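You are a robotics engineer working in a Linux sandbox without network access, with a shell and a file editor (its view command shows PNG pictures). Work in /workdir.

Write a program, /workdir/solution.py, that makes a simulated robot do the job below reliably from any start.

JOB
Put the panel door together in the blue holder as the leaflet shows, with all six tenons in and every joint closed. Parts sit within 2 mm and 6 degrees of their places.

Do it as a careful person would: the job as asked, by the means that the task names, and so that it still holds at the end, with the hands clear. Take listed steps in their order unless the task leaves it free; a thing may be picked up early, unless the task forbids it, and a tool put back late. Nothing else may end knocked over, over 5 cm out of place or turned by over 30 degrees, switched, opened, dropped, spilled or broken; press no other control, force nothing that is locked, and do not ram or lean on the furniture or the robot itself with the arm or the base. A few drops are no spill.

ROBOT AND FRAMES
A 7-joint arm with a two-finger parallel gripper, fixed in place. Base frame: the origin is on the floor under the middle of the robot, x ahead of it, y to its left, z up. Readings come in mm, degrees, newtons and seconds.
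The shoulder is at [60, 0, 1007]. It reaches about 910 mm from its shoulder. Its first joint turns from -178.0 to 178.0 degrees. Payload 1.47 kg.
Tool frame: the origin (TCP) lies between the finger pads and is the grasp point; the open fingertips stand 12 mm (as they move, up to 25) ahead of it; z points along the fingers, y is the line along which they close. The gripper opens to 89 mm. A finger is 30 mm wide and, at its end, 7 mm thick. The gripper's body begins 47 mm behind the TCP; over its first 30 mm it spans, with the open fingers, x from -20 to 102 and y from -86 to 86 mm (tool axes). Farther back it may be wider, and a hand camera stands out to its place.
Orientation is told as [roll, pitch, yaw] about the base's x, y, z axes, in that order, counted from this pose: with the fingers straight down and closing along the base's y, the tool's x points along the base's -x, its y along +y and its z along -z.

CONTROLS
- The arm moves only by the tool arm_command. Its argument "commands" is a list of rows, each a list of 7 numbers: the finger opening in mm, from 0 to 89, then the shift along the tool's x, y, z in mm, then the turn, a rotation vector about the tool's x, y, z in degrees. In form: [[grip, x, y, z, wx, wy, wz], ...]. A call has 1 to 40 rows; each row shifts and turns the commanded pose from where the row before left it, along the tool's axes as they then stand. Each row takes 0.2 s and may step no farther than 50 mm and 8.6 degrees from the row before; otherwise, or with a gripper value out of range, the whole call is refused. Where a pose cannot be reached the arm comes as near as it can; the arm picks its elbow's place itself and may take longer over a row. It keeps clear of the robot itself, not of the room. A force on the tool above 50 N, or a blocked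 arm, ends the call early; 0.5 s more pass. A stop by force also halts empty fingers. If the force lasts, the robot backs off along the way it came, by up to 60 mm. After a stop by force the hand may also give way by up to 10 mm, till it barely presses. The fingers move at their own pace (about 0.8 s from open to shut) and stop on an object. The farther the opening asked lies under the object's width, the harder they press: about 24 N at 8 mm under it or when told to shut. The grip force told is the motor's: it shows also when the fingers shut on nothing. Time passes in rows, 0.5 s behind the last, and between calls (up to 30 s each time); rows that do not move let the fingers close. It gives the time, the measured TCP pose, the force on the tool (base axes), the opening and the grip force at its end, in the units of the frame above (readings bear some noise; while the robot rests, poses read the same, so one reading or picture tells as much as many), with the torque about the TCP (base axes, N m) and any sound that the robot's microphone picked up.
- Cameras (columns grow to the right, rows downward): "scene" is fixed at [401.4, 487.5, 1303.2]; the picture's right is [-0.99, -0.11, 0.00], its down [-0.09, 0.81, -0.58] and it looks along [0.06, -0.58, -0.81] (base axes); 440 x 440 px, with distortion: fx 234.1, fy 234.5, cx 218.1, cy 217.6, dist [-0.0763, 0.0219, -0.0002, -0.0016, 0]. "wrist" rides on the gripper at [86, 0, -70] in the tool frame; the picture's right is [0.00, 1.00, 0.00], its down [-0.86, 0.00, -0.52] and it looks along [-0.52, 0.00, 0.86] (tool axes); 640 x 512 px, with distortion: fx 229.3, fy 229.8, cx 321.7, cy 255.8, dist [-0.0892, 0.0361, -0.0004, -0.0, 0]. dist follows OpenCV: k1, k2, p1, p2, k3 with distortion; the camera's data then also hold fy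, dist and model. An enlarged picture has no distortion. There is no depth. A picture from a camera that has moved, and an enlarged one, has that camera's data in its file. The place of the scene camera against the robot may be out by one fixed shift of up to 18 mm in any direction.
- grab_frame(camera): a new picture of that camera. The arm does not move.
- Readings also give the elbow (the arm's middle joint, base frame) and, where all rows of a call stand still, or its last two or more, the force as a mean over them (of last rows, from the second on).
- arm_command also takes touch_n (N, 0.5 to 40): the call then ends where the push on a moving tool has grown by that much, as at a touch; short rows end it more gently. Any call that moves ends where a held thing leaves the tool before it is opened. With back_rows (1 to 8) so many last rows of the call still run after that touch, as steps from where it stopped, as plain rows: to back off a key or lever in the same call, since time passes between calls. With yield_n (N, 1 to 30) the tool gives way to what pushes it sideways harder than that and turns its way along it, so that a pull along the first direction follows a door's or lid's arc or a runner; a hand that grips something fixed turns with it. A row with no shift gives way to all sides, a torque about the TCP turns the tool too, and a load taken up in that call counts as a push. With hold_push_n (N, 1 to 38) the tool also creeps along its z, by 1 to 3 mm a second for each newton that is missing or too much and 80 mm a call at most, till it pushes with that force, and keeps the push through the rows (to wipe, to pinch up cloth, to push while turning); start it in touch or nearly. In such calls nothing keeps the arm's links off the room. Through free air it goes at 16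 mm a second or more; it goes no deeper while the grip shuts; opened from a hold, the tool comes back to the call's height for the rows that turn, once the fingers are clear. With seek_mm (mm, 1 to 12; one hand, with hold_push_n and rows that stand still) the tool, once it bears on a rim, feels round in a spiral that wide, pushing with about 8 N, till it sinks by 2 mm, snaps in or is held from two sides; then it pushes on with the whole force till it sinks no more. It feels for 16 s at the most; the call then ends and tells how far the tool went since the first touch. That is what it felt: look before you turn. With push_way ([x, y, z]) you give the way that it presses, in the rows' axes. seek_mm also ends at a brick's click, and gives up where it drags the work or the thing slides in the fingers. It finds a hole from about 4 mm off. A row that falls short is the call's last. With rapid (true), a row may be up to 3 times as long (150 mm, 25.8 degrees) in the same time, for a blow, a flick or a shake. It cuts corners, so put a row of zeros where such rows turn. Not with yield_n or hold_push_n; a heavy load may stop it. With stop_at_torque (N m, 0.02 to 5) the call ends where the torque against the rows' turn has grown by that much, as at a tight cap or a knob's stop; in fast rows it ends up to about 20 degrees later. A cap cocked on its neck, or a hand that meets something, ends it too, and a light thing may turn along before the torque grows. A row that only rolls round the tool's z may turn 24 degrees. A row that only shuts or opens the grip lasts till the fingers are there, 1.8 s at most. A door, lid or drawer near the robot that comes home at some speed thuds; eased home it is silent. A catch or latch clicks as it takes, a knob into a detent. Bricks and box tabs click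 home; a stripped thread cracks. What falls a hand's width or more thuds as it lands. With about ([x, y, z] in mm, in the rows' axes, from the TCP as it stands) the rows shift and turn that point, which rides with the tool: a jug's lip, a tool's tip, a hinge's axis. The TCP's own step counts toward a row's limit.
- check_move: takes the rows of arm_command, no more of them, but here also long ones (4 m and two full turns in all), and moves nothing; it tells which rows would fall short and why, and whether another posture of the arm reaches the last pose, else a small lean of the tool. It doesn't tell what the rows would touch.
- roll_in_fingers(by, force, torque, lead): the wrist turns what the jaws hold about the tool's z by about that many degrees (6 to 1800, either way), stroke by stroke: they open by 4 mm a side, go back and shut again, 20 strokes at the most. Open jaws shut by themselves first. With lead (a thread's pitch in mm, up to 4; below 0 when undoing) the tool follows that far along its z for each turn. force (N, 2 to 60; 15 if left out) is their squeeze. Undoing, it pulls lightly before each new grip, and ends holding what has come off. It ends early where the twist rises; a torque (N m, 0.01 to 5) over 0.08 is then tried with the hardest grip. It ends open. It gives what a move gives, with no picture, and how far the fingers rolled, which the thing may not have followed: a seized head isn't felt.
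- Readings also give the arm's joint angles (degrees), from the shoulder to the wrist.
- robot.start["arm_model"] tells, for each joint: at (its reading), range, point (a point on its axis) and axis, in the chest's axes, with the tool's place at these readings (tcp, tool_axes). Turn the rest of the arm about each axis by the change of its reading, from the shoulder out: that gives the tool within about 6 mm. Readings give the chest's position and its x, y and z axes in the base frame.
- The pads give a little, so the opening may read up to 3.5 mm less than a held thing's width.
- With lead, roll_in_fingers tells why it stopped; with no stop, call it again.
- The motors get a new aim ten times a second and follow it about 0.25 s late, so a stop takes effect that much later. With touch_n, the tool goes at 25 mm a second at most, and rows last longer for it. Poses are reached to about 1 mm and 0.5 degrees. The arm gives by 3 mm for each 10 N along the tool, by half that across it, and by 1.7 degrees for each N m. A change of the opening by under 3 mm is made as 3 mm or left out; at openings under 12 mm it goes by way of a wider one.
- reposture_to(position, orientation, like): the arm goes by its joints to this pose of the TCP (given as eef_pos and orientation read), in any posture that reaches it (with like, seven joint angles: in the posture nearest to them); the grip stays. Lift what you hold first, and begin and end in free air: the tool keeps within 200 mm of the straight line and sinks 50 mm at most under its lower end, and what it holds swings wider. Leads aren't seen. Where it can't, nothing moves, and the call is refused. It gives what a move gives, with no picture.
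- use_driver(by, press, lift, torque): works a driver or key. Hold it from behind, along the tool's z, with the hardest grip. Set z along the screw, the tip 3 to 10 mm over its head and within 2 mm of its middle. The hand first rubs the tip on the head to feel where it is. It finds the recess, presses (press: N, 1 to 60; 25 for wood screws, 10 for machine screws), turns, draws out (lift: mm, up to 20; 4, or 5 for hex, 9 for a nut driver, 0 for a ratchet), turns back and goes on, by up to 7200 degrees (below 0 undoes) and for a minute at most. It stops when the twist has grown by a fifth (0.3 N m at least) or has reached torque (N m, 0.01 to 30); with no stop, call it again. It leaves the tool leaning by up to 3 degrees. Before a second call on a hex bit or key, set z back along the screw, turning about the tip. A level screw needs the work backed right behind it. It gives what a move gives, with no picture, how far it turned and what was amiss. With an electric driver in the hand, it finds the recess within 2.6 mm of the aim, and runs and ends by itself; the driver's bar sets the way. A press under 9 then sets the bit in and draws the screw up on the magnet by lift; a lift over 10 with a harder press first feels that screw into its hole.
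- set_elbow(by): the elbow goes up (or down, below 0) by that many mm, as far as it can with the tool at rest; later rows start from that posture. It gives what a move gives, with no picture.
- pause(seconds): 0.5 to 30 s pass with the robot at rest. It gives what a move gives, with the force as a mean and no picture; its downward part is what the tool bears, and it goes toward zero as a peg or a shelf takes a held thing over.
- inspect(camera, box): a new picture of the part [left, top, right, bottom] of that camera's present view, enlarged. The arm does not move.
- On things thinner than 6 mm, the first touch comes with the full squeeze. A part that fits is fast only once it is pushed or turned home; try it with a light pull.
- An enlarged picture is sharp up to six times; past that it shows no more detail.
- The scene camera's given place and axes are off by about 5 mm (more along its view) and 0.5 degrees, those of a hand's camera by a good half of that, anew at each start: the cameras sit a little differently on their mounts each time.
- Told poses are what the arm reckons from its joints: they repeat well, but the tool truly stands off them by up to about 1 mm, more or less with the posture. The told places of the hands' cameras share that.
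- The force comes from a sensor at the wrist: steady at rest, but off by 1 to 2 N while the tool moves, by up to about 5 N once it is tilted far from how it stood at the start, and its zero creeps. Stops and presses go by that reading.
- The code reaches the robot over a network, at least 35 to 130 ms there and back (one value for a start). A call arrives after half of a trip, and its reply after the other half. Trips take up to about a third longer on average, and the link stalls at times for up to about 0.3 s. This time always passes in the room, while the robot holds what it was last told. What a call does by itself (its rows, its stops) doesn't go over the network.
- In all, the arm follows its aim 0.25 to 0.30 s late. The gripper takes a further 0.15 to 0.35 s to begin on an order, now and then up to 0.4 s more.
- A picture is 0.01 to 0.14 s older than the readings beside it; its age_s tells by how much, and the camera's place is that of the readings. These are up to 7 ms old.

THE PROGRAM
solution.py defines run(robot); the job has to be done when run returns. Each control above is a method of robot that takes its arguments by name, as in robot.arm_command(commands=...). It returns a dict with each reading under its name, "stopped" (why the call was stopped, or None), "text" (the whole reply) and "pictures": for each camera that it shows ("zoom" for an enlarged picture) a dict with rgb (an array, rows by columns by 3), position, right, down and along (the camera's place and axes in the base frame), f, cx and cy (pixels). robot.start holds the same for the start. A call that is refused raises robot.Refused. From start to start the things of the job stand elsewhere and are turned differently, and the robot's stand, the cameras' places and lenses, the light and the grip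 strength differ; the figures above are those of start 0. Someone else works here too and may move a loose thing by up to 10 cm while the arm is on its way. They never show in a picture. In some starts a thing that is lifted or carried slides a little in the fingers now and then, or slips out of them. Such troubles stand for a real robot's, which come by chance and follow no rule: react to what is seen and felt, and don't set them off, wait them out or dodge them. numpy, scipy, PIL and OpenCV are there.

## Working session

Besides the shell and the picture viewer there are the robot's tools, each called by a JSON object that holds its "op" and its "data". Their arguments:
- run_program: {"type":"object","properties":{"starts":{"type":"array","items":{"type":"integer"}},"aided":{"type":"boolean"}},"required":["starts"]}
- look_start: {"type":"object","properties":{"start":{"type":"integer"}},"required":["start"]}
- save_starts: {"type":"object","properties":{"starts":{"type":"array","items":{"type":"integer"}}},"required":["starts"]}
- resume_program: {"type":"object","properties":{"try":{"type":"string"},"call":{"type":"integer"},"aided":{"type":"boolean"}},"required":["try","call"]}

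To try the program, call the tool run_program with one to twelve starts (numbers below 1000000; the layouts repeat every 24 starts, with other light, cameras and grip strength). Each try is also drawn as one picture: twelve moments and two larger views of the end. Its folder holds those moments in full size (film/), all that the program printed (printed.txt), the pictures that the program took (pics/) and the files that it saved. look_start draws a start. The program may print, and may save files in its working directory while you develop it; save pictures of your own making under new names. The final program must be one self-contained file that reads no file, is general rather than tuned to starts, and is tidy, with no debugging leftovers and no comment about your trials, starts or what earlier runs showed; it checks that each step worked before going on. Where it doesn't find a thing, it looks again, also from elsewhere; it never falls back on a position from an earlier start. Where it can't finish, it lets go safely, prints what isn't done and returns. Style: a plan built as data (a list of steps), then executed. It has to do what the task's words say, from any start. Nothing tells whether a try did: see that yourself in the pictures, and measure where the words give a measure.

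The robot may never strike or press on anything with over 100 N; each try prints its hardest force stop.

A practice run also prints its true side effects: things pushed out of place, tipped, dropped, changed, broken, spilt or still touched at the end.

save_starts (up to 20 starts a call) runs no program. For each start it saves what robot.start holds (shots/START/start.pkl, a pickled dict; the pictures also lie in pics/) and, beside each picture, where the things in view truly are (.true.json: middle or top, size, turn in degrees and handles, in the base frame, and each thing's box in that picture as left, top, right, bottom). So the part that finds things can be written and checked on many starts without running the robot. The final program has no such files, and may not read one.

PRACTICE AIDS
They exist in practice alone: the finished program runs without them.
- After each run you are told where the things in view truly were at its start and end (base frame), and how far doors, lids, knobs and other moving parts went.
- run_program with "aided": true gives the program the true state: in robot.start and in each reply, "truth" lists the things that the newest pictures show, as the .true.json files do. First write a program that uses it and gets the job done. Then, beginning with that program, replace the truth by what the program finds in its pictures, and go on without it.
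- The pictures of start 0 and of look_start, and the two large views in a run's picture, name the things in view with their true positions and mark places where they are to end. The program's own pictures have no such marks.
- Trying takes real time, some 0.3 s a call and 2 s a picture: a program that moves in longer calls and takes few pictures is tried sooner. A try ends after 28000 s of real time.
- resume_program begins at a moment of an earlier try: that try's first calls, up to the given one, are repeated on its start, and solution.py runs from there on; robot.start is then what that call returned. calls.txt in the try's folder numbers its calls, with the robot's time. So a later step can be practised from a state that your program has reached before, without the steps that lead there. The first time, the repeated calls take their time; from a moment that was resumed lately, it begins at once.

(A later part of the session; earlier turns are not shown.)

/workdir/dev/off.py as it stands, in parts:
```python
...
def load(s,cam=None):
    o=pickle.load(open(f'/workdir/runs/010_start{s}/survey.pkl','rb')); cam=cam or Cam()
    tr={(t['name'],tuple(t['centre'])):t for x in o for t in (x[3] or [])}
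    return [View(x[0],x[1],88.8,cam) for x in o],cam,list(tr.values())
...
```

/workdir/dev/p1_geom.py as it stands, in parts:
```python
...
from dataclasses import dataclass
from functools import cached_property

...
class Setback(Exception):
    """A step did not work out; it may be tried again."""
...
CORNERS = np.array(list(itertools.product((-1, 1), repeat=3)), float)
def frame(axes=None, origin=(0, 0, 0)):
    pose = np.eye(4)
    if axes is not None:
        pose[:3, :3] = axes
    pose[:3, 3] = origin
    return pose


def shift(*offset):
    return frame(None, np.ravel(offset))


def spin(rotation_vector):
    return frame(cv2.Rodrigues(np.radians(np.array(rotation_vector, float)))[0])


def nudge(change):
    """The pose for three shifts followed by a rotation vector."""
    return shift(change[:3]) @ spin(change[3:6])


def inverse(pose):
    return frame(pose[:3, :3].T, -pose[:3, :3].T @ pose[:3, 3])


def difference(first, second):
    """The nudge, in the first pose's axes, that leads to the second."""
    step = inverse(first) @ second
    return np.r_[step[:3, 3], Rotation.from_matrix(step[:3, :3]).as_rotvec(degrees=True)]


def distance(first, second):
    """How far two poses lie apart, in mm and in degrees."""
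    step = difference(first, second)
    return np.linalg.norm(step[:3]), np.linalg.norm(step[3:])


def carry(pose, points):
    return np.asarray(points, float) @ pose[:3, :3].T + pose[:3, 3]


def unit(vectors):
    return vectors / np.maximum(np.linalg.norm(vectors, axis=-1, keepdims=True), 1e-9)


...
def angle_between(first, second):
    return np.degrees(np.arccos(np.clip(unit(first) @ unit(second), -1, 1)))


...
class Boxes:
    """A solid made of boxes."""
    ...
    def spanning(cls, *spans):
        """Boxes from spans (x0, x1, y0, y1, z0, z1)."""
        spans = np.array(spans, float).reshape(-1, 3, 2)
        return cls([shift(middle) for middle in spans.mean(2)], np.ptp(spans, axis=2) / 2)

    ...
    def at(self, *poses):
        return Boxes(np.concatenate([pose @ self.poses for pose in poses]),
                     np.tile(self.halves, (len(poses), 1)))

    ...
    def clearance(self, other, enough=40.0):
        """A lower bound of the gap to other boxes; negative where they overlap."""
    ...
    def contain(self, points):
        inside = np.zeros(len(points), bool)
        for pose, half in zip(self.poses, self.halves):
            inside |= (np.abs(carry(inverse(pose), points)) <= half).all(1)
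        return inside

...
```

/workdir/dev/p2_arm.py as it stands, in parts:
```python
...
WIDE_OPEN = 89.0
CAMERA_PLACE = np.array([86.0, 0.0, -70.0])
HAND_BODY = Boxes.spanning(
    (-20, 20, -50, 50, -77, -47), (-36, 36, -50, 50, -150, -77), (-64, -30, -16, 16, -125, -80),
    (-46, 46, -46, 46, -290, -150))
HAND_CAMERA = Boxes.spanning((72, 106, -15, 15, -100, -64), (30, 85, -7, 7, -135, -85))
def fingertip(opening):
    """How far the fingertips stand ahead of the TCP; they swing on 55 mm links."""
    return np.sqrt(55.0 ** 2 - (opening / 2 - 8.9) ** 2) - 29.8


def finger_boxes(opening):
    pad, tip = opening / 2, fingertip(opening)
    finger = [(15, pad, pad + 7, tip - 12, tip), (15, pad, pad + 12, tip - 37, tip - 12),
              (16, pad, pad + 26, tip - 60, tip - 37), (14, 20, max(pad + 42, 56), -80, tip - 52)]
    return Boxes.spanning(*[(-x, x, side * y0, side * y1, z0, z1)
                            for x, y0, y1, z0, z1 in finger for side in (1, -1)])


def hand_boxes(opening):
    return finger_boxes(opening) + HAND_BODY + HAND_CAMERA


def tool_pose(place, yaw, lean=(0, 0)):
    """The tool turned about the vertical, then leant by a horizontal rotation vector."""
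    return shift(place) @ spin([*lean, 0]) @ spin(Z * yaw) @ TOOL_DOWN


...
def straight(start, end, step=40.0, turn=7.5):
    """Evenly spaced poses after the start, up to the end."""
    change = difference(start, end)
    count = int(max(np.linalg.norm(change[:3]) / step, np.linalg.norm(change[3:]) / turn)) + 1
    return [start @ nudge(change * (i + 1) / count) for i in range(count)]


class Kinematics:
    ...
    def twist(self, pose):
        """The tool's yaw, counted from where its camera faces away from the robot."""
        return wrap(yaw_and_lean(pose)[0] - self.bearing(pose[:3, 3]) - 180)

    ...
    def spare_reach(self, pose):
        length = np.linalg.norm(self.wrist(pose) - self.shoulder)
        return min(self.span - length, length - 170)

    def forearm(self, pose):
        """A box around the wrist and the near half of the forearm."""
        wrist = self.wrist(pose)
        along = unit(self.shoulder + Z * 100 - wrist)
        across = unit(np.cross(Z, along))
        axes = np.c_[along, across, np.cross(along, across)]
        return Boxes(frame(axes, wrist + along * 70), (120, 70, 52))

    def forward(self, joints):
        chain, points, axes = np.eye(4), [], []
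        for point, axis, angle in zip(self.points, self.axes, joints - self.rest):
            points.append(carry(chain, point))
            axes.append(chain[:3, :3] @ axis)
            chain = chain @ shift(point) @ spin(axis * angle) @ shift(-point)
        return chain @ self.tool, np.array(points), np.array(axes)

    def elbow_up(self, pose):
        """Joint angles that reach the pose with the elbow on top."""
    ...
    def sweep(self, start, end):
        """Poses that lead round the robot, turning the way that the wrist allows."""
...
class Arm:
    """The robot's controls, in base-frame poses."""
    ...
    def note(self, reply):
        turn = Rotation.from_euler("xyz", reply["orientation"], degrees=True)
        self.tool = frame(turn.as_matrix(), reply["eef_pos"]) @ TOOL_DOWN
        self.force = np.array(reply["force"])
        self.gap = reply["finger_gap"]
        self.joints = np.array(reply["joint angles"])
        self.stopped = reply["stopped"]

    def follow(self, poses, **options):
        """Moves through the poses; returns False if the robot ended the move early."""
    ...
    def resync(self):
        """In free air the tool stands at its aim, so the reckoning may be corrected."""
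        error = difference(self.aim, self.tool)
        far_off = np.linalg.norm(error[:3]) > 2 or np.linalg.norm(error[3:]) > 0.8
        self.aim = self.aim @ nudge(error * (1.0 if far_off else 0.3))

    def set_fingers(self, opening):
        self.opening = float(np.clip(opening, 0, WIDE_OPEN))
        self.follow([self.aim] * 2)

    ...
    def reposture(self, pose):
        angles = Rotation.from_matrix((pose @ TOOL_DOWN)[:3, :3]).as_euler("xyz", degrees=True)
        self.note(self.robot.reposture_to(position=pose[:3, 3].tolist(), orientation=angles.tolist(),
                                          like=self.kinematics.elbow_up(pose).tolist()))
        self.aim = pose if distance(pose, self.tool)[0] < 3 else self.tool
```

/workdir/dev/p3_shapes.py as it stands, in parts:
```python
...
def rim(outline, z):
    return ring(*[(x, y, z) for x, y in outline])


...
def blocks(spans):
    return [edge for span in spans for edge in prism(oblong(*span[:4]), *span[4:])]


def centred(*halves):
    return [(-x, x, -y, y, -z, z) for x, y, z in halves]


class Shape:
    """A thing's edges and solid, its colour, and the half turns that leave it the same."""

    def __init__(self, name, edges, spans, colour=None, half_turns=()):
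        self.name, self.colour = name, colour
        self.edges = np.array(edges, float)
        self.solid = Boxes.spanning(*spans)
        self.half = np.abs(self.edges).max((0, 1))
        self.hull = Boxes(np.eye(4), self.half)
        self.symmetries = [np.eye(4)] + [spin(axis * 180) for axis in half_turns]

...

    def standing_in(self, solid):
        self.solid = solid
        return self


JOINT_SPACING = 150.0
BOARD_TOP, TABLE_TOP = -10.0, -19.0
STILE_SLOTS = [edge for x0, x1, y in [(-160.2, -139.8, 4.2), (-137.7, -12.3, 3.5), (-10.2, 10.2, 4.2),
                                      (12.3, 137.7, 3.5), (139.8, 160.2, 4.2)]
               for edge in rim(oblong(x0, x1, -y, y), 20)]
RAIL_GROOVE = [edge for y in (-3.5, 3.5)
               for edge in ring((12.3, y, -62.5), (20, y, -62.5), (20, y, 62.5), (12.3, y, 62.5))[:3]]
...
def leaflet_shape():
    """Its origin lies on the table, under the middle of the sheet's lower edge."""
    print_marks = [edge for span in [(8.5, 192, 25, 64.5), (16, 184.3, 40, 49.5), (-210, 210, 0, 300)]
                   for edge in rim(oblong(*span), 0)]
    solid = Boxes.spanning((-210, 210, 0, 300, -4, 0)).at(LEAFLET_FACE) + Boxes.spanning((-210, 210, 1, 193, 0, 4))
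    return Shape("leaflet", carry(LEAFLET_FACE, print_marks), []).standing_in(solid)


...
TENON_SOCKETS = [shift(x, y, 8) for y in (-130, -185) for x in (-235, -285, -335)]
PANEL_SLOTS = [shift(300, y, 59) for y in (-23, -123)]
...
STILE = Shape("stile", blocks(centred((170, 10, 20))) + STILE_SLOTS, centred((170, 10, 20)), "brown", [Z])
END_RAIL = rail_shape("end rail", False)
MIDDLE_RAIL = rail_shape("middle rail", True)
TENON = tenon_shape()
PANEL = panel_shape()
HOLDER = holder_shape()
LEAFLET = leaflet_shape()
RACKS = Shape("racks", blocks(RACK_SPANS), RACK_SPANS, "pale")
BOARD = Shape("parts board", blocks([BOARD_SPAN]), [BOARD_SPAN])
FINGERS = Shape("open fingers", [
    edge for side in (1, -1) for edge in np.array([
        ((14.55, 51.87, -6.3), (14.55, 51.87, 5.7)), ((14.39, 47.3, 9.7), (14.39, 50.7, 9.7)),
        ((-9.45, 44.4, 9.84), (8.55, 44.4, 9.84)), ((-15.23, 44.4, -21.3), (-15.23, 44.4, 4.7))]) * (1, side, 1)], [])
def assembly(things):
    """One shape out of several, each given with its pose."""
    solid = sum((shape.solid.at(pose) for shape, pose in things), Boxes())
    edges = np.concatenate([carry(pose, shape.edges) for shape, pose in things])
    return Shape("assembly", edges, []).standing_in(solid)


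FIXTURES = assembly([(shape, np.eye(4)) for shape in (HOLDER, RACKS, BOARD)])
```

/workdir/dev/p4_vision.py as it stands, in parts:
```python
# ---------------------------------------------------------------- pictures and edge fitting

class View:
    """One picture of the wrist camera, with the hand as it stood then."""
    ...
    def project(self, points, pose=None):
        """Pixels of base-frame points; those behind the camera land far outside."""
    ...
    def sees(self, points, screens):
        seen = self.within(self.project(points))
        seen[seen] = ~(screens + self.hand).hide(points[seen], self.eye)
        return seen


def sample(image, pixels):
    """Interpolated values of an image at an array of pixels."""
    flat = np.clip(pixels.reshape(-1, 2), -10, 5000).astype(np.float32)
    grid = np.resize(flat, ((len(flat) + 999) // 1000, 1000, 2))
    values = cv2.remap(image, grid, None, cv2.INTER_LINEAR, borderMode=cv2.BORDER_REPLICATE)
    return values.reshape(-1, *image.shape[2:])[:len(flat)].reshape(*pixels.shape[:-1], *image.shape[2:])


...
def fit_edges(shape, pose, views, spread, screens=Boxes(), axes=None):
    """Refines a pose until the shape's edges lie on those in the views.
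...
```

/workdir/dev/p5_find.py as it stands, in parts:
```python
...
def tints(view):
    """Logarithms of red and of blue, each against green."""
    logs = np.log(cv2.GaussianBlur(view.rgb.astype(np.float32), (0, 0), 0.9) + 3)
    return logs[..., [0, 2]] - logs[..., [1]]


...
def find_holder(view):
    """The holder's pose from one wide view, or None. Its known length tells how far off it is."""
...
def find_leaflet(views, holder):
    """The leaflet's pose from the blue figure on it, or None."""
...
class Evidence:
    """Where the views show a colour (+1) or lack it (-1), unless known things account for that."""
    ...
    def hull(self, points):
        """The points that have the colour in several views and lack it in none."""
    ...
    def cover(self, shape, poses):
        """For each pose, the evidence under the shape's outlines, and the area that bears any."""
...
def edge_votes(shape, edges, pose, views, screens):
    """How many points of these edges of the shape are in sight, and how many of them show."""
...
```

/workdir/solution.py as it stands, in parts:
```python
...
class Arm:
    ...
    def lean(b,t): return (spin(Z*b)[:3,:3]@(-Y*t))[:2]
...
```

View /tmp/m.png

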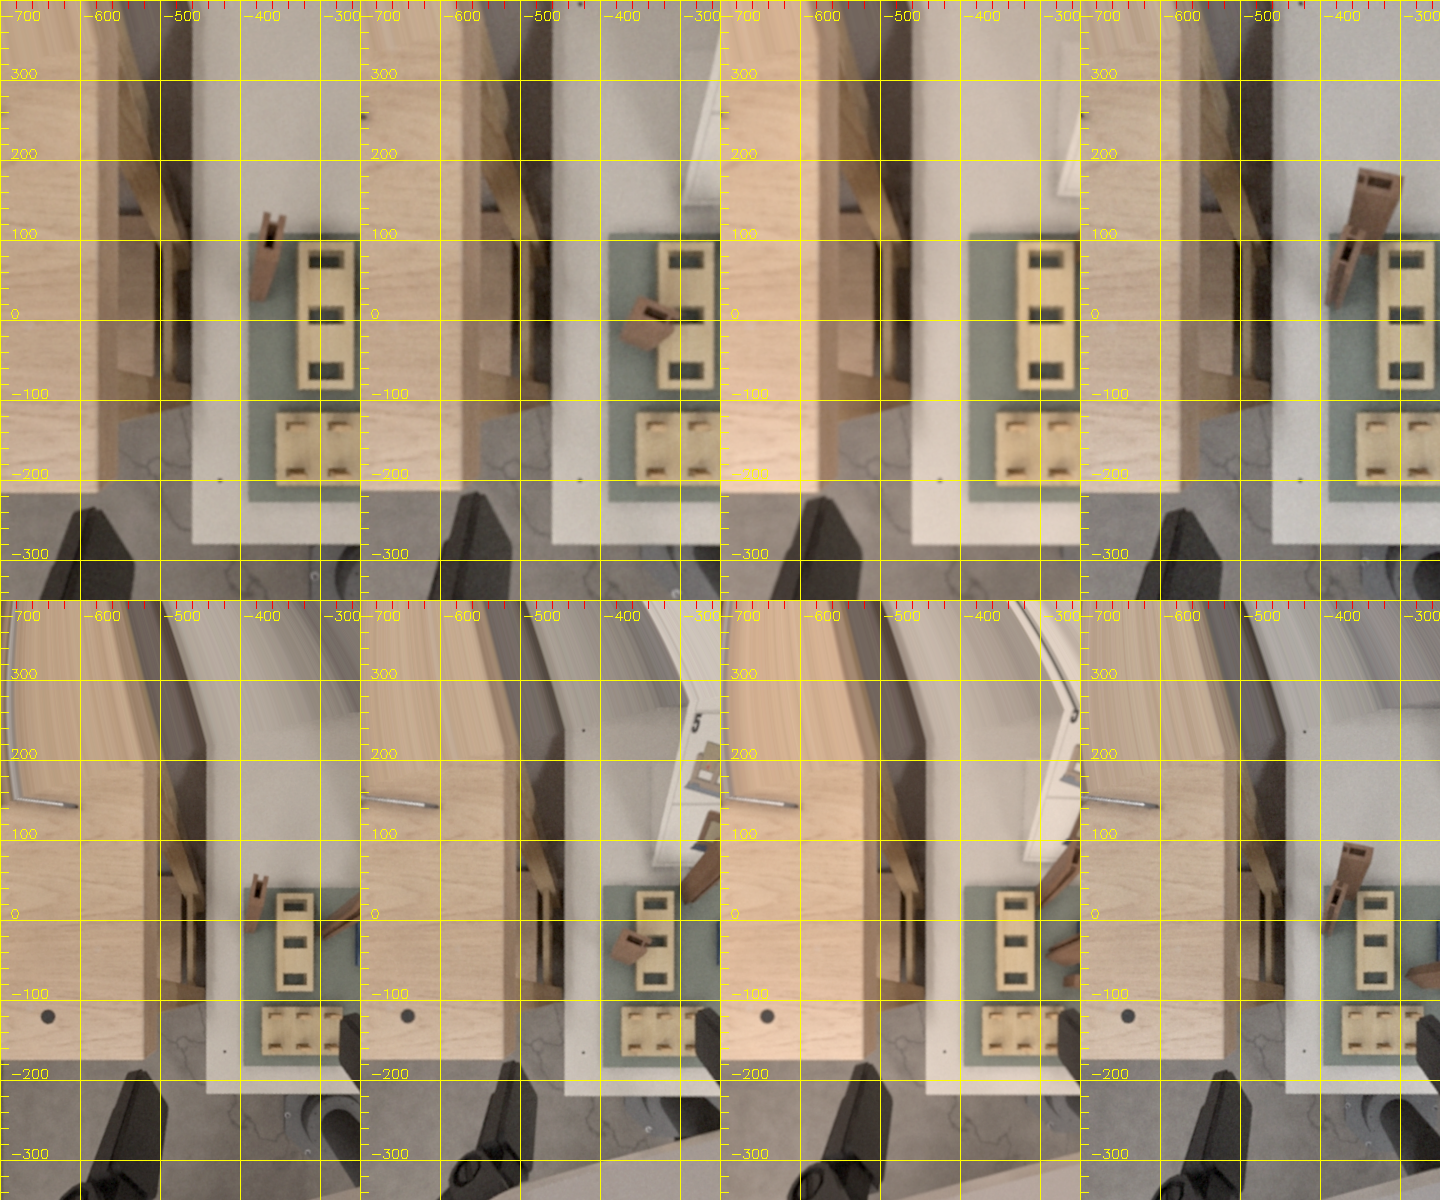

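```bash
cd /workdir/dev; cat > p6_plan.py <<'E'
# ---------------------------------------------------------------- planning grasps and routes

# In the holder's frame: the table, and the room beyond its end that the hand keeps out of.
FURNITURE = Boxes.spanning((-460, 1500, -280, 700, -80, TABLE_TOP), (-1500, -515, -190, 700, -80, 135))
# Where the pads may bear on each kind of part, and the area of contact that makes a sure grip.
HOLDS = {
    STILE: ([X * x for x in (0, 25, -25, 50, -50)], 600),
    END_RAIL: ([Z * z for z in (46, -46, 34, -34, 20, -20)], 750),
    MIDDLE_RAIL: ([Z * z for z in (46, -46, 34, -34, 20, -20)], 750),
    PANEL: ([Z * z for z in (50, -50, 60, -60)], 750),
    TENON: ([Z * z for z in (14, -14, 10, -10)], 240),
}
PAD = np.array([(x, 0, -z) for x in np.arange(-14, 15, 2) for z in np.arange(1, 35, 2)], float)
FINGER_ROOM = 11.0
STAND_OFF = 55.0
LIFT = 35.0


def raised(pose, height):
    return shift(Z * height) @ pose


def backed(pose, length=STAND_OFF):
    return pose @ shift(-Z * length)


def lean_of(pose):
    return angle_between(-Z, pose[:3, 2])


@dataclass
class Grasp:
    """The tool's pose and the middle of the contact, both in the part's frame."""
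    tool: np.ndarray
    contact: np.ndarray
    width: float
    cost: float

    @property
    def opening(self):
        return self.width + FINGER_ROOM


@cache
def grasps_of(shape):
    holds, sure_area = HOLDS[shape]
    grasps = []
    for axis, side, turn in itertools.product((0, 1), (1, -1), range(0, 360, 15)):
        width, closing = 2 * shape.half[axis], np.eye(3)[axis] * side
        approach = carry(spin(closing * turn), -Z)
        axes = np.c_[np.cross(closing, approach), closing, approach]
        for hold, bite in itertools.product(holds, (-9, -6, -3, 0, 3, 6, 10) if width < 50 else ()):
            tip = frame(axes, hold + approach * bite)
            pad = carry(tip, PAD)
            pad = pad[shape.hull.contain(pad)]
            share = 4 * len(pad) / sure_area
            tool = backed(tip, fingertip(width))
            if share > 0.3 and (HAND_BODY + HAND_CAMERA).at(tool).clearance(shape.hull) > 6:
                cost = 3 * max(0, 1 - share) + 0.8 * (axis == 0) + 0.1 * share
                grasps.append(Grasp(tool, pad.mean(0), width, cost))
    return grasps


@dataclass
class Transfer:
    """A way to bring a part to a goal: the grasp, and the part's pose at the goal."""
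    grasp: Grasp
    goal: np.ndarray
    cost: float

    @property
    def tool(self):
        return self.goal @ self.grasp.tool


class Planner:
    """Finds poses and paths that the arm can reach and that keep clear of given obstacles."""

    def __init__(self, kinematics):
        self.kinematics = kinematics

    def reaches(self, pose):
        return self.kinematics.spare_reach(pose) > 12 and abs(self.kinematics.twist(pose)) < 135

    def room(self, pose, carried, obstacles):
        """The clearance of the arm's end, with the boxes that ride on the tool."""
        return (carried.at(pose) + self.kinematics.forearm(pose)).clearance(obstacles)

    def strain(self, shape, pose, grasp, obstacles, rise):
        """The cost of holding a part so, of coming and of leaving; infinite where that can't be done."""
        tool = pose @ grasp.tool
        stops = [tool, raised(tool, rise), backed(tool)]
        if not all(map(self.reaches, stops)):
            return np.inf
        opened, closed = hand_boxes(grasp.opening), hand_boxes(grasp.width)
        room = np.inf
        for stop, hand in [(tool, opened + closed), (backed(tool, STAND_OFF / 2), opened), (stops[2], opened),
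                           (raised(tool, rise / 2), closed), (stops[1], closed)]:
            room = min(room, self.room(stop, hand, obstacles))
            if room < 2:
                return np.inf
        return 0.3 * max(0, 7 - room)

    def posture_cost(self, shape, pose, grasp):
        tool = pose @ grasp.tool
        lever = np.linalg.norm((pose[:3, :3] @ grasp.contact)[:2])
        return ((lean_of(tool) / 35) ** 2 + lever * shape.half.prod() / 1e6
                + abs(self.kinematics.twist(tool)) / 600)

    def transfer(self, shape, pose, goals, rise, obstacles):
        """The best transfer of a part to one of the goals, which it enters from `rise` above; or None."""
        options = []
        for grasp in grasps_of(shape):
            if (pose @ grasp.tool)[2, 2] < -0.45:
                placings = [goal @ turn for goal in goals for turn in shape.symmetries
                            if (goal @ turn @ grasp.tool)[2, 2] < -0.45]
                options += [(grasp, placings)] * bool(placings)
        transfers = []
        for grasp, placings in options:
            if self.reaches(pose @ grasp.tool):
                cost = grasp.cost + self.posture_cost(shape, pose, grasp) / 2
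                transfers += [Transfer(grasp, goal, cost + self.posture_cost(shape, goal, grasp)) for goal in placings]
        best, picks = None, {}
        for option in sorted(transfers, key=lambda option: option.cost):
            if best and best.cost <= option.cost:
                break
            if id(option.grasp) not in picks:
                picks[id(option.grasp)] = self.strain(shape, pose, option.grasp, obstacles, LIFT)
            option.cost += picks[id(option.grasp)]
            if option.cost < np.inf:
                option.cost += self.strain(shape, option.goal, option.grasp, obstacles, rise)
            if option.cost < (best.cost if best else np.inf):
                best = option
        return best

    def drawn_in(self, pose):
        """The pose, brought towards the robot until it is within reach."""
        inward = unit((self.kinematics.shoulder - pose[:3, 3]) * (1, 1, 0))
        for _ in range(60):
            if self.kinematics.spare_reach(pose) > 12:
                break
            pose = shift(inward * 6) @ pose
        return pose

    def route(self, start, end, carried, obstacles):
        """The lowest path from one pose to another that keeps well clear, or None."""
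        def clear(poses, margin):
            return all(self.room(pose, carried, obstacles) >= margin for pose in poses)

        snug = [min(self.room(pose, carried, obstacles) - 0.5, 6) for pose in (start, end)]
        for margin, rise in itertools.product((24, 10), range(0, 330, 20)):
            height = min(start[2, 3], end[2, 3]) + rise
            first, last = (self.drawn_in(raised(pose, max(0, height - pose[2, 3]))) for pose in (start, end))
            if not clear([first, last], margin):
                continue
            across = [self.drawn_in(pose) for pose in self.kinematics.sweep(first, last)]
            finely = [pose for pair in zip([first] + across, across) for pose in straight(*pair, 18)]
            if (clear(finely, margin) and clear(straight(start, first, 10), snug[0])
                    and clear(straight(last, end, 10), snug[1])):
                return straight(start, first) + across + straight(last, end)
        return None


E
sed -i 's/from functools import cached_property/from functools import cache, cached_property/' p1_geom.py
python --version
cat > truth.py <<'E'
import json
def true_things(s):
    T={}
    for f in sorted(glob.glob(f'/workdir/shots/{s}/pics/*.true.json')):
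        d=json.load(open(f))
        for t in (d if isinstance(d,list) else d.get('things',d.get('truth'))): T[(t['name'],tuple(t['centre']))]=t
    return list(T.values())
E
python - <<'E'
import glob,json
f=glob.glob('/workdir/shots/18/pics/*.true.json'); print(f); print(open(f[0]).read()[:300])
exec(open('/workdir/dev/truth.py').read())
for s in range(24): print(s,[(t['centre'],t['yaw']) for t in true_things(s) if 'leaflet' in t['name']],end='; ')
E
```

```text
Python 3.13.15
['/workdir/shots/18/pics/000_wrist.true.json', '/workdir/shots/18/pics/000_scene.true.json']
{"time_s": 0.0, "things": [{"name": "door stile", "centre": [560.0, -20.0, 769.0], "size": [340.0, 20.0, 40.0], "yaw": -90.0, "tilt": 0, "foot_top_z": [749.0, 789.0], "box": [140, 286, 320, 311]}, {"name": "door stile", "centre": [485.0, -20.0, 769.0], "size": [340.0, 20.0, 40.0], "yaw": -90.0, "til
0 []; 1 []; 2 [([793.0, 71.0, 873.0], -90.0)]; 3 []; 4 []; 5 []; 6 []; 7 []; 8 []; 9 []; 10 []; 11 []; 12 []; 13 []; 14 []; 15 []; 16 []; 17 []; 18 []; 19 []; 20 []; 21 []; 22 []; 23 []; 
```

```bash
cd /workdir/dev; cat > p7_look.py <<'E'
# ---------------------------------------------------------------- looking

KIT = {STILE: 2, MIDDLE_RAIL: 1, END_RAIL: 2, PANEL: 2, TENON: 6}
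RAILS = (MIDDLE_RAIL, END_RAIL)
# Places over the table for wide views: x and y in the holder's frame, and the tool's outward lean.
STATIONS = [(300, -170, 15), (140, -100, 22), (-40, -110, 28), (-230, -70, 35), (-400, -130, 30), (-260, -250, 15)]
STATION_HEIGHT = 300.0


class Camera:
    """The wrist camera, with what has been learnt about its mount and its colours."""

    def __init__(self, arm):
        self.arm, self.mount, self.board_tint = arm, np.eye(4), (-0.05, -0.1)
        self.first = self.view(arm.robot.start["pictures"]["wrist"])

    def view(self, picture):
        return View(picture, self.arm.tool, self.arm.gap + 1, self)

    def wide(self):
        return self.view(self.arm.robot.grab_frame(camera="wrist")["pictures"]["wrist"])

    def zoom(self, points):
        """An enlarged view of as many of the points as the camera has before it."""
        size = np.array(self.first.rgb.shape[1::-1])
        pixels = np.clip(self.first.project(carry(self.first.tool @ inverse(self.arm.tool), points)), 0, size)
        half = size / 2 * np.clip(((np.ptp(pixels, axis=0) + 16) / size).max(), 1 / 6, 1)
        middle = np.clip((pixels.min(0) + pixels.max(0)) / 2, half, size - half)
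        box = np.r_[middle - half, middle + half].round().astype(int).tolist()
        return self.view(self.arm.robot.inspect(camera="wrist", box=box)["pictures"]["zoom"])

    def calibrate(self, holder, views):
        """Finds the mount's turn from the fixtures and its place from the open fingers; returns the holder's pose."""
        fit = fit_edges(FIXTURES, holder, views, (3, 3, 5, 0.2, 0.1, 0.4, 3, 3, 5, 0.3, 0.3, 0.3))
        self.mount = fit.mount @ self.mount
        fingers = self.zoom(carry(self.arm.tool, FINGERS.edges.reshape(-1, 3)))
        fingers.hand = Boxes()
        for spread in (2.5, 0.5):
            pads = fit_edges(FINGERS, fingers.tool, [fingers], [spread] * 3 + [0.01] * 3)
            held = 0.01 if pads.support > 0.85 else spread
            if pads.support > 0.85:
                self.mount = inverse(pads.pose) @ fingers.tool @ self.mount
            fit = fit_edges(FIXTURES, levelled(fit.pose), views,
                            [spread] * 3 + [0.1, 0.05, 0.3] + [held] * 3 + [0.3] * 3)
            self.mount = fit.mount @ self.mount
        if fit.support < 0.6:
            raise Setback("the holder is not clearly seen")
        bare = carry(fit.pose, [(x, y, BOARD_TOP) for x in range(-200, 200, 10) for y in (-60, 60, 85)])
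        self.board_tint = np.median(np.concatenate(
            [sample(tints(view), view.project(bare))[view.sees(bare, Boxes())] for view in views]), axis=0)
        return levelled(fit.pose)


def levelled(pose, limit=1.5):
    """The pose with one axis set truly upright, if it nearly is."""
    axis = pose[:3, np.argmax(np.abs(pose[2, :3]))]
    axis = axis * np.sign(axis[2])
    tilt = angle_between(axis, Z)
    turn = spin(unit(np.cross(axis, Z)) * tilt * (tilt < limit))
    return frame((turn @ pose)[:3, :3], pose[:3, 3])


def leeway(shape, length):
    """The spread of a pose that moves the shape's corners by about that length."""
    return np.r_[[length] * 3, np.degrees(0.7 * length / np.sqrt((shape.half ** 2).sum() - shape.half ** 2))]


def around(point, size):
    return point + CORNERS * size


@dataclass(eq=False)
class Part:
    shape: Shape
    pose: np.ndarray
    seat: object = None


class Workplace:
    """What is known about the things on the table, and the ways to learn it."""

    def __init__(self, arm):
        self.arm, self.camera, self.planner = arm, Camera(arm), Planner(arm.kinematics)
        self.holder = self.leaflet = None
        self.parts = []
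        self.load = Boxes()

    def things(self, *without):
        things = [(shape, self.holder) for shape in (HOLDER, RACKS, BOARD)]
        things += [(LEAFLET, self.leaflet)] * (self.leaflet is not None)
        return things + [(part.shape, part.pose) for part in self.parts if part not in without]

    def screens(self, *without):
        return sum((shape.solid.at(pose) for shape, pose in self.things(*without)), Boxes())

    def obstacles(self, *without):
        solids = [(shape.hull if shape in KIT else shape.solid).at(pose) for shape, pose in self.things(*without)]
        return sum(solids, FURNITURE.at(self.holder))

    def route_to(self, pose):
        carried = hand_boxes(self.arm.gap) + self.load
        if self.arm.opening > self.arm.gap + 3 or not len(self.load.poses):
            carried = carried + finger_boxes(self.arm.opening)
        return self.planner.route(self.arm.aim, pose, carried, self.obstacles())

    def travel(self, pose, path=None):
        path = path or self.route_to(pose)
        if path is None:
            raise Setback("there is no free way for the hand")
        if not self.arm.follow(path + [pose]):
            raise Setback(f"the arm was stopped on its way ({self.arm.stopped})")
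        self.arm.resync()
        self.arm.keep_elbow_up()

    def outlook(self, place, lean):
        """The tool over a place, leaning away from the robot, with its camera on the far side."""
        bearing = self.arm.kinematics.bearing(place)
        return self.planner.drawn_in(tool_pose(place, bearing + 180, carry(spin(Z * bearing), -Y * lean)[:2]))

    def stations(self):
        return [self.outlook(carry(self.holder, (x, y, STATION_HEIGHT)), lean) for x, y, lean in STATIONS]

    def wide_views(self):
        self.arm.opening = WIDE_OPEN
        stations, views = self.stations(), []
        if distance(self.arm.aim, stations[-1])[0] < distance(self.arm.aim, stations[0])[0]:
            stations.reverse()
        for station in stations:
            self.travel(station)
            views.append(self.camera.wide())
        return views

    def look_at(self, point, tool, size):
        """An enlarged view round a point, with the tool turned as given and as near as is safe."""
        for height in range(110, 330, 30):
            pose = self.planner.drawn_in(shift(point - carry(tool, (0.4 * height, 0, height))) @ tool)
            if self.planner.room(pose, hand_boxes(self.arm.opening), self.obstacles()) > 20:
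                self.travel(pose)
                return self.camera.zoom(around(point, size))
        raise Setback("there is no room for a close look")

    def find_fixtures(self):
        """Finds the holder, the leaflet and the parts, and calibrates the camera on the way."""
        shoulder = self.arm.kinematics.shoulder
        self.arm.opening = WIDE_OPEN
        self.arm.move(raised(self.arm.aim, max(0, shoulder[2] + 85 - self.arm.aim[2, 3])))
        for radius, bearing in itertools.product((415, 330, 520), (8, 35, -20, 65, -50)):
            self.arm.reposture(self.outlook(shoulder + carry(spin(Z * bearing), (radius, 0, 85)), 15))
            self.holder = find_holder(self.camera.wide())
            if self.holder is not None:
                break
        else:
            raise Setback("the holder was not found")
        views = self.wide_views()
        self.holder = self.camera.calibrate(self.holder, views)
        self.parts = [Part(TENON, self.holder @ socket) for socket in TENON_SOCKETS]
        for slot in PANEL_SLOTS:
            fit = fit_edges(PANEL, self.holder @ slot, views, (2, 1.5, 0.3, 1.5, 0.2, 0.5), self.screens())
            self.parts += [Part(PANEL, fit.pose)] * int(fit.support > 0.65)
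        self.take_stock(views)

    def missing(self, *shapes):
        return sum(KIT[shape] for shape in shapes) - sum(part.shape in shapes for part in self.parts)

    def forget_moved(self, views):
        """Forgets the parts that the views show to be gone; tells whether there were any."""
        gone = []
        for part in self.parts:
            fill = Evidence(views, part.shape.colour, self.things(part)).fill(part.shape, part.pose)
            gone += [part] * (fill is not None and fill < (-0.4 if part.shape is TENON else 0.1))
        self.parts = [part for part in self.parts if part not in gone]
        return bool(gone)

    def take_stock(self, views):
        """Brings the list of parts up to date from wide views."""
        self.leaflet = next((pose for pose in (find_leaflet(views, self.holder), self.leaflet)
                             if pose is not None), None)
        self.forget_moved(views)
        found = []
        for shapes in ((STILE,), RAILS, (PANEL,), (TENON,)):
            for _ in range(self.missing(*shapes)):
                pose = self.search(shapes[0], views)
                if pose is not None:
                    found.append(Part(shapes[0], pose))
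                    self.parts.append(found[-1])
        for part in found:
            if part.shape is STILE:
                self.tell_sides(part, views)
            elif part.shape in RAILS:
                self.tell_grooves(part)

    def search(self, shape, views):
        """The pose of a part of that shape and colour that is not yet known, or None."""
        step = max(3.0, 0.7 * shape.half.min())
        top = TABLE_TOP + min(150, 2 * shape.half.max() + 45)
        points = carry(self.holder, np.mgrid[-460:520:step, -280:330:step, TABLE_TOP + 2:top:step].reshape(3, -1).T)
        evidence = Evidence(views, shape.colour, self.things())
        plain = shape if shape.colour == "pale" else shape.only(blocks(centred(shape.half)), shape.hull)
        fits = [fit_edges(plain, pose, views, leeway(shape, 2), evidence.solid)
                for pose in evidence.search(shape, points, self.holder[2, 3] + TABLE_TOP)]
        fits = [fit for fit in fits if (evidence.fill(shape, fit.pose) or 0) > (0.1 if shape is TENON else 0.45)]
        best = max(fits, key=lambda fit: fit.support * evidence.cover(shape, fit.pose[None])[0][0], default=None)
        return levelled(best.pose) if best and best.support > 0.6 else None

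    def tell_sides(self, stile, views):
        """Turns a stile's pose so that its mortises are where the views show them."""
        def merit(pose):
            seen, shown = edge_votes(STILE, STILE_SLOTS, pose, views, screens)
            return 2 * shown - seen

        screens = self.screens(stile)
        pose = max((stile.pose, stile.pose @ spin(X * 180)), key=merit)
        stile.pose = levelled(fit_edges(STILE, pose, views, leeway(STILE, 1) * (4, 1, 1, 1, 1, 1), screens).pose)

    def tell_grooves(self, rail):
        """Looks at a rail's end until it is clear which of its sides are grooved."""
        def slant(station):
            sight = unit(carry(station, CAMERA_PLACE) - rail.pose[:3, 3])
            return -abs(sight @ rail.pose[:3, 2])

        screens, views = self.screens(rail), []
        for station in sorted(self.stations(), key=slant):
            self.travel(station)
            views.append(self.camera.zoom(rail.shape.hull.at(rail.pose).corners()))
            rail.pose = levelled(fit_edges(MIDDLE_RAIL, rail.pose, views, leeway(MIDDLE_RAIL, 1), screens).pose)
            sides = [rail.pose, rail.pose @ spin(Z * 180)]
            seen, shown = np.transpose([edge_votes(MIDDLE_RAIL, RAIL_GROOVE, side, views, screens) for side in sides])
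            shares = shown / np.maximum(seen, 1)
            if len(views) > 1 and seen.min() >= 10 and np.abs(shares - 0.45).min() > 0.2 and shares.max() > 0.45:
                break
        rail.shape = MIDDLE_RAIL if shares.min() > 0.45 else END_RAIL
        rail.pose = sides[np.argmax(shares)]


E
cat > p8_job.py <<'E'
# ---------------------------------------------------------------- the plan

@dataclass(eq=False)
class Seat:
    """Where a part belongs in the holder's frame, how deep it slides in, and where it enters."""
    shape: Shape
    pose: np.ndarray
    depth: float
    mouths: list


@dataclass
class Step:
    title: str
    seats: list


JOINTS = (-JOINT_SPACING, 0, JOINT_SPACING)
PLAN = [
    Step("lower stile into the holder",
         [Seat(STILE, shift(0, 0, 20), 17.5, [(x, 0, 12) for x in (-150, 150)])]),
    Step("three tenons into the lower stile",
         [Seat(TENON, shift(x, 0, 39.5), 18.5, [(x, 0, 40)]) for x in JOINTS]),
    Step("three rails onto the tenons, grooves inward",
         [Seat(END_RAIL if x else MIDDLE_RAIL, shift(x, 0, 102.5) @ spin(Z * 180 * (x > 0)), 17.5, [(x, 0, 48)])
          for x in JOINTS]),
    Step("two panels down the grooves",
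         [Seat(PANEL, shift(x, 0, 101.5), 132.5, [(x + side, 0, 165) for side in (-70, 70)]) for x in (-75, 75)]),
    Step("three tenons into the rails",
         [Seat(TENON, shift(x, 0, 164.5), 18.5, [(x, 0, 165)]) for x in JOINTS]),
    Step("upper stile onto the tenons",
         [Seat(STILE, shift(0, 0, 185) @ spin(X * 180), 17.5, [(x, 0, 172) for x in (-150, 150)])]),
]


# ---------------------------------------------------------------- doing the job

HOVER = 14.0
SEATING_TOLERANCE = 1.3
# Sideways shifts of the aim, along and through the door, for one attempt after another.
PROBES = [(0, 0), (0, 0), (1.2, 0), (-1.2, 0), (0, 0.9), (0, -0.9), (2.4, 0), (-2.4, 0), (0, 1.8), (0, -1.8)]
MOST_SETBACKS = 14


class Joiner:
    """Carries out the plan, one part after another."""

    def __init__(self, robot):
        self.arm = Arm(robot)
        self.place = Workplace(self.arm)
        self.camera, self.planner = self.place.camera, self.place.planner
        self.held = self.grasp = self.grip = None

    def open_seats(self, step):
        return [seat for seat in step.seats if all(part.seat is not seat for part in self.place.parts)]

    def loose(self):
        return [part for part in self.place.parts if part.seat is None]

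    def fitting(self, part, seats, *without):
        """The best transfer of a loose part to one of the seats, and that seat; or None."""
        obstacles = self.place.obstacles(part, *without)
        options = [(self.planner.transfer(part.shape, part.pose, [self.place.holder @ seat.pose],
                                          seat.depth + HOVER, obstacles), seat)
                   for seat in seats if seat.shape is part.shape]
        return min((option for option in options if option[0]), key=lambda option: option[0].cost, default=None)

    def parking(self, part, *without):
        """A transfer that stands a part on a free spot of the board, or None."""
        others = self.place.obstacles(part, *without)
        spots = [self.place.holder @ shift(x, y, BOARD_TOP + part.shape.half[2])
                 for x in range(-360, 361, 30) for y in range(-195, 76, 15) if abs(y) > 60 or abs(x) > 230]
        spots = [spot for spot in spots if distance(spot, part.pose)[0] > 50
                 and self.planner.reaches(raised(self.place.outlook(spot[:3, 3], 0), 120))
                 and self.arm.kinematics.spare_reach(tool_pose(spot[:3, 3] + Z * 120, 0)) > 25]
        footprint = Boxes(shift(Z * 61), (20, 20, 60)).at(shift(-Z * part.shape.half[2]))
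        beside = Boxes(*(values[others.corners().reshape(-1, 8, 3)[:, :, 2].max(1) > self.place.holder[2, 3] - 5]
                         for values in (others.poses, others.halves)))
        spots.sort(key=lambda spot: -footprint.at(spot).clearance(beside, 60))
        for spot in spots[:6]:
            goals = [spot @ spin(Z * yaw) for yaw in range(0, 360, 45)]
            goals = [goal for goal in goals if part.shape.hull.at(goal).clearance(beside) > 10]
            transfer = self.planner.transfer(part.shape, part.pose, goals, HOVER, others)
            if transfer:
                return transfer
        return None

    def advance(self, seats):
        """Fits one part into one of the seats, or makes that possible."""
        parts = [part for part in self.loose() if any(seat.shape is part.shape for seat in seats)]
        if not parts:
            raise Setback(f"no {seats[0].shape.name} is in sight")
        options = {part: self.fitting(part, seats) for part in parts}
        costs = {part: option[0].cost if option else np.inf for part, option in options.items()}
        # Where every part is needed, the awkward ones go first, while there is most room.
        parts.sort(key=costs.get, reverse=len(parts) <= len(seats))
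        for part in parts:
            if options[part]:
                return self.fit_part(part, *options[part])
            if not self.stands_free(part, seats) and (transfer := self.parking(part)):
                return self.park(part, transfer)
        for part, other in itertools.product(parts, self.loose()):
            if other is not part and (self.fitting(part, seats, other) or self.parking(part, other)):
                if transfer := self.parking(other):
                    return self.park(other, transfer)
        raise Setback(f"no {parts[0].shape.name} can be taken as it lies")

    def stands_free(self, part, seats):
        return part.shape is STILE

    def fit_part(self, part, transfer, seat):
        self.arm.opening = transfer.grasp.opening
        correction = self.measure_seat(seat, transfer.tool)
        goal = correction @ transfer.goal
        self.pick(part, transfer.grasp)
        self.insert(goal, seat.depth)
        self.release(goal, seat)

    def park(self, part, transfer):
        self.pick(part, transfer.grasp)
        self.hover_over(transfer.goal, 0)
        self.lower(transfer.goal, 4)
        self.release(transfer.goal, None)

    def measure_seat(self, seat, tool):
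        """Looks at what is to take a part; returns how it stands off the drawing."""
        holder = self.place.holder
        hosts = [part for part in self.place.parts if part.seat and part.shape.hull.at(part.seat.pose).clearance(
            seat.shape.hull.at(seat.pose)) < 1]
        host = assembly([(part.shape, part.seat.pose) for part in hosts] or [(HOLDER, np.eye(4))])
        mouths = sorted(carry(holder, seat.mouths), key=lambda mouth: np.linalg.norm(mouth - self.arm.aim[:3, 3]))
        views = [self.place.look_at(mouth, tool, (32, 32, 10)) for mouth in mouths]
        screens = sum((part.shape.solid.at(part.pose) for part in self.place.parts if part not in hosts), Boxes())
        fit = fit_edges(host, holder, views, (1.2, 1.2, 0.25, 0.1, 0.05, 0.4), screens,
                        frame(holder[:3, :3], np.mean(mouths, 0)))
        if fit.support < 0.6:
            raise Setback("the place for the next part is not as it should be")
        return fit.pose @ inverse(holder)

    def examine(self, part, grasp):
        """Measures a part closely, ending with the hand before it."""
        tool = part.pose @ grasp.tool
        spots = [(x, 0, 0) for x in (-150, 150)] if part.shape is STILE else [grasp.contact]
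        spots = sorted(carry(part.pose, spots), key=lambda spot: np.linalg.norm(spot - self.arm.aim[:3, 3]))
        size = min(part.shape.half.max() + 6, 45)
        views = [self.place.look_at(spot, tool, size) for spot in spots]
        if self.place.forget_moved([self.camera.wide()]):
            raise Setback("a part has been moved")
        self.place.travel(backed(tool))
        views.append(self.camera.zoom(around(carry(part.pose, grasp.contact), size)))
        screens = self.place.screens(part)
        fit = fit_edges(part.shape, part.pose, views, leeway(part.shape, 1.2), screens)
        last = fit_edges(part.shape, fit.pose, views[-1:], leeway(part.shape, 0.2), screens)
        if min(fit.support, last.support) < 0.6:
            self.place.parts.remove(part)
            raise Setback(f"the {part.shape.name} is not where it was")
        part.pose = levelled(fit.pose, 1.0)

    def pick(self, part, grasp):
        self.arm.opening = grasp.opening
        self.examine(part, grasp)
        tool = part.pose @ grasp.tool
        self.place.parts.remove(part)
        self.arm.move(backed(tool, STAND_OFF - 8))
        if self.arm.move(tool, 10, touch_n=6):
            self.arm.set_fingers(0)
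        if abs(self.arm.gap - grasp.width) > 3:
            self.let_go(grasp.opening)
            raise Setback(f"the {part.shape.name} was missed")
        # The pads centre the part and square it; along them it stays as it stood.
        slide = difference(self.arm.tool, tool) * (1, 0, 1, 0, 1, 0)
        self.held, self.grasp, self.grip = part, grasp, nudge(slide) @ inverse(grasp.tool)
        self.arm.move(raised(self.arm.aim, LIFT), 10, touch_n=15)
        self.place.load = part.shape.hull.at(self.grip)
        self.check_grip()

    def check_grip(self):
        if self.arm.gap < self.grasp.width - 3:
            name = self.held.shape.name
            self.held, self.place.load = None, Boxes()
            raise Setback(f"the {name} slipped out of the fingers")

    def measure_grip(self):
        """Finds how the part sits in the fingers."""
        self.check_grip()
        shape, pose = self.held.shape, self.arm.tool @ self.grip
        contact = frame(self.arm.tool[:3, :3], carry(pose, self.grasp.contact))
        corners = shape.hull.at(pose).corners()
        view = self.camera.zoom(np.r_[contact[None, :3, 3], np.clip(
            corners, contact[:3, 3] - (70, 70, 140), contact[:3, 3] + 70)] + 0)
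        fits = [fit_edges(shape, pose, [view], spread, axes=contact)
                for spread in ((0.6, 0.2, 0.4, 0.3, 0.6, 0.2), (3, 0.3, 3, 0.4, 4, 0.3))]
        fit = fits[int(fits[1].support > fits[0].support + 0.06)]
        if fit.support > 0.5:
            self.grip = inverse(view.tool) @ fit.pose
            self.place.load = shape.hull.at(self.grip)

    def hover_over(self, goal, depth):
        self.place.travel(raised(goal, depth + HOVER) @ inverse(self.grip))
        self.measure_grip()

    def lower(self, goal, force):
        """Lowers the held part towards its goal till it bears; returns how far it stays above."""
        above = (self.arm.tool @ self.grip - goal)[2, 3]
        self.arm.move(raised(self.arm.aim, -above - 2 - force / 2), 3, touch_n=force)
        self.check_grip()
        return (self.arm.tool @ self.grip - goal)[2, 3]

    def insert(self, goal, depth):
        """Slides the held part home, feeling about if it meets the rim."""
        self.hover_over(goal, depth)
        for probe in PROBES:
            aim = shift(self.place.holder[:3, :2] @ probe) @ goal
            self.arm.settle_at(raised(aim, depth + 3) @ inverse(self.grip))
            if self.lower(goal, 10) < SEATING_TOLERANCE:
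                return
            self.arm.move(raised(aim, depth + 8) @ inverse(self.grip), 10)
            self.measure_grip()
        raise Setback(f"the {self.held.shape.name} does not go in")

    def let_go(self, opening):
        self.arm.set_fingers(opening)
        self.held, self.place.load = None, Boxes()
        self.arm.move(backed(self.arm.aim), 15)

    def release(self, goal, seat):
        """Lets go of the part and checks that it stays where it was put."""
        part = self.held
        self.let_go(self.grasp.opening)
        view = self.camera.zoom(around(carry(goal, self.grasp.contact), 40))
        fit = fit_edges(part.shape, goal, [view], leeway(part.shape, 0.8), self.place.screens())
        if fit.support < 0.5:
            raise Setback(f"the {part.shape.name} did not stay in place")
        self.place.parts.append(Part(part.shape, goal if seat else levelled(fit.pose), seat))

    def put_down(self):
        """Frees the hand after a setback."""
        if self.held and self.arm.gap < self.grasp.width - 3:
            self.held, self.place.load = None, Boxes()
        if self.held:
            self.held.pose = self.arm.tool @ self.grip
            self.let_go(self.grasp.opening)

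    def work(self):
        """Does the steps in their order, taking stock anew after each setback; returns those not done."""
        setbacks, stale = 0, True
        while setbacks <= MOST_SETBACKS:
            try:
                self.put_down()
                if self.place.holder is None:
                    self.place.find_fixtures()
                elif stale:
                    self.place.take_stock(self.place.wide_views())
                stale = False
                seats = next(filter(None, map(self.open_seats, PLAN)), None)
                if not seats:
                    break
                self.advance(seats)
            except (Setback, self.arm.robot.Refused) as setback:
                print(f"Setback: {setback}.")
                setbacks, stale = setbacks + 1, True
        self.place.travel(self.place.stations()[-1])
        return [step for step in PLAN if self.open_seats(step)]


def run(robot):
    undone = Joiner(robot).work()
    for step in undone:
        print(f"Not done: {step.title}.")
    if not undone:
        print("The door is put together.")
E
python - <<'E'
s=open('p3_shapes.py').read()
a=s.index('    def __init__(self, name'); b=s.index('JOINT_SPACING = ')
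s=s[:a]+'''    def __init__(self, name, edges, solid, colour=None, half_turns=()):
        self.name, self.colour = name, colour
        self.edges = np.array(edges, float)
        self.solid = solid if isinstance(solid, Boxes) else Boxes.spanning(*solid)
        self.half = np.abs(self.edges).max((0, 1))
        self.hull = Boxes(np.eye(4), self.half)
        self.symmetries = [np.eye(4)] + [spin(axis * 180) for axis in half_turns]

    def only(self, edges, solid=None):
        return Shape(self.name, edges, solid or self.solid, self.colour)


'''+s[b:]
s=s.replace(', []).standing_in(solid)',', solid)')
open('p3_shapes.py','w').write(s)
s=open('p2_arm.py').read()
s=s.replace('''        self.joints = np.array(reply["joint angles"])
''','''        self.joints = np.array(reply["joint angles"])
        self.elbow = np.array(reply["elbow"])
''')
s=s.replace('''    def set_fingers(self''','''    def settle_at(self, pose):
        """Goes to a pose, and aims past it by as much as the arm falls short."""
        self.follow(straight(self.aim, pose) + [pose])
        for _ in range(3):
            error = difference(self.tool, pose)
            if np.linalg.norm((pose - self.tool)[:2, 3]) < 0.35 and np.linalg.norm(error[3:]) < 0.15:
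                break
            self.follow([self.aim @ nudge(0.8 * error)] * 2)

    def keep_elbow_up(self):
        kinematics = self.kinematics
        sag = kinematics.forward(kinematics.elbow_up(self.aim))[1][3, 2] - self.elbow[2]
        if sag > 40:
            self.note(self.robot.set_elbow(by=float(sag)))

    def set_fingers(self''')
open('p2_arm.py','w').write(s)
E
cat > t8.py <<'E'
exec(open('/workdir/dev/off.py').read()); exec(open('truth.py').read())
M=pickle.load(open('mounts2.pkl','rb'))
class R:
    class Refused(Exception): pass
def tpose(t,s):
    c=t['centre']; n=t['name']
    if 'stile' in n: return STILE,shift(c)@spin(Z*t['yaw'])@spin(X*t['tilt'])
    if 'tenon' in n: return TENON,shift(c)@spin(Z*t['yaw'])
    if 'panel' in n: return PANEL,shift(c)@spin(Z*t['yaw'])@spin(X*2.4)
    sh=END_RAIL if 'end' in n else MIDDLE_RAIL
    if t['tilt']<5: return sh,shift(c[0],c[1],t['foot_top_z'][0]+62.5)@spin(Z*t['yaw'])
    if c[2]==750: return sh,shift(c)@spin(Z*t['yaw'])@spin(X*90)
    return sh,shift(c)@spin(Z*t['yaw'])@spin(Y*t['tilt'])
def desc(j,part,tr):
    k=j.arm.kinematics; a=part.pose@tr.grasp.tool; b=tr.tool
    qa,qb=k.elbow_up(a),k.elbow_up(b)
    bad=''.join('!IK' for q,p in ((qa,a),(qb,b)) if distance(k.forward(q)[0],p)[0]>1)
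    return '%s w%d l%d/%d t%d/%d c%.1f%s'%(part.shape.name[:3],tr.grasp.width,lean_of(a)+.5,lean_of(b)+.5,k.twist(a),k.twist(b),tr.cost,bad)
for s in [int(a) for a in sys.argv[1:]] or range(24):
    r=R(); r.start=pickle.load(open(f'/workdir/shots/{s}/start.pkl','rb')); j=Joiner(r); W=j.place; T=true_things(s); t0=time.time()
    up=[t for t in T if 'stile' in t['name'] and t['tilt']>90][0]['centre']
    W.holder=shift(up[0]+170,up[1],759)@spin(Z*-90)
    W.leaflet=M[s][2] if s in M else W.holder@shift(-40,150,-19)
    W.parts=[Part(*tpose(t,s)) for t in T if any(k in t['name'] for k in ('stile','tenon','panel','rail'))]
    log=[]; j.arm.aim=W.stations()[0]; j.arm.gap=j.arm.opening=30
    def go(p,load):
        W.load=load; path=W.route_to(p)
        if path is None: log.append('NOROUTE')
        j.arm.aim=p
    def move(part,tr,rise,seat):
        d=desc(j,part,tr)
        if tr.cost>1.2 or '!' in d or not seat: log.append(('' if seat else 'PARK ')+d)
        j.arm.gap=j.arm.opening=tr.grasp.opening
        t=part.pose@tr.grasp.tool; go(backed(t),Boxes()); W.parts.remove(part); j.arm.aim=raised(t,LIFT); j.arm.gap=tr.grasp.width; j.arm.opening=0
        go(raised(tr.tool,rise),part.shape.hull.at(inverse(tr.grasp.tool))); j.arm.aim=backed(tr.tool); W.parts.append(Part(part.shape,tr.goal,seat))
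    j.fit_part=lambda part,tr,seat:move(part,tr,seat.depth+HOVER,seat)
    j.park=lambda part,tr:move(part,tr,HOVER,None)
    try:
        for it in range(20):
            seats=next(filter(None,map(j.open_seats,PLAN)),None)
            if not seats: break
            j.advance(seats)
        else: log.append('LOOP')
    except Setback as e: log.append('FAIL '+str(e))
    print(s,'%.0fs'%(time.time()-t0),' | '.join(log),flush=True)
E
python t8.py 2 0 1
```

```text
2 20s ten w8 l0/0 t59/-71 c1.6 | ten w8 l0/0 t55/75 c1.6 | ten w8 l0/0 t54/-87 c1.7
0 16s end w40 l45/45 t46/-20 c4.8 | PARK end w40 l15/15 t-2/22 c1.7 | mid w20 l30/30 t-59/83 c1.5 | pan w6 l30/30 t-71/77 c1.5 | PARK pan w6 l2/0 t-67/-68 c0.3 | PARK pan w6 l0/0 t-68/72 c0.3 | PARK pan w6 l0/0 t72/-68 c0.3 | PARK pan w6 l0/0 t-68/72 c0.3 | PARK pan w6 l0/0 t72/-68 c0.3 | PARK pan w6 l0/0 t-68/72 c0.3 | PARK pan w6 l0/0 t72/-68 c0.3 | PARK pan w6 l0/0 t-68/72 c0.3 | PARK pan w6 l0/0 t72/-68 c0.3 | PARK pan w6 l0/0 t-68/72 c0.3 | PARK pan w6 l0/0 t72/-68 c0.3 | LOOP
1 10s mid w40 l30/30 t-20/-7 c2.3 | FAIL no end rail can be taken as it lies
```

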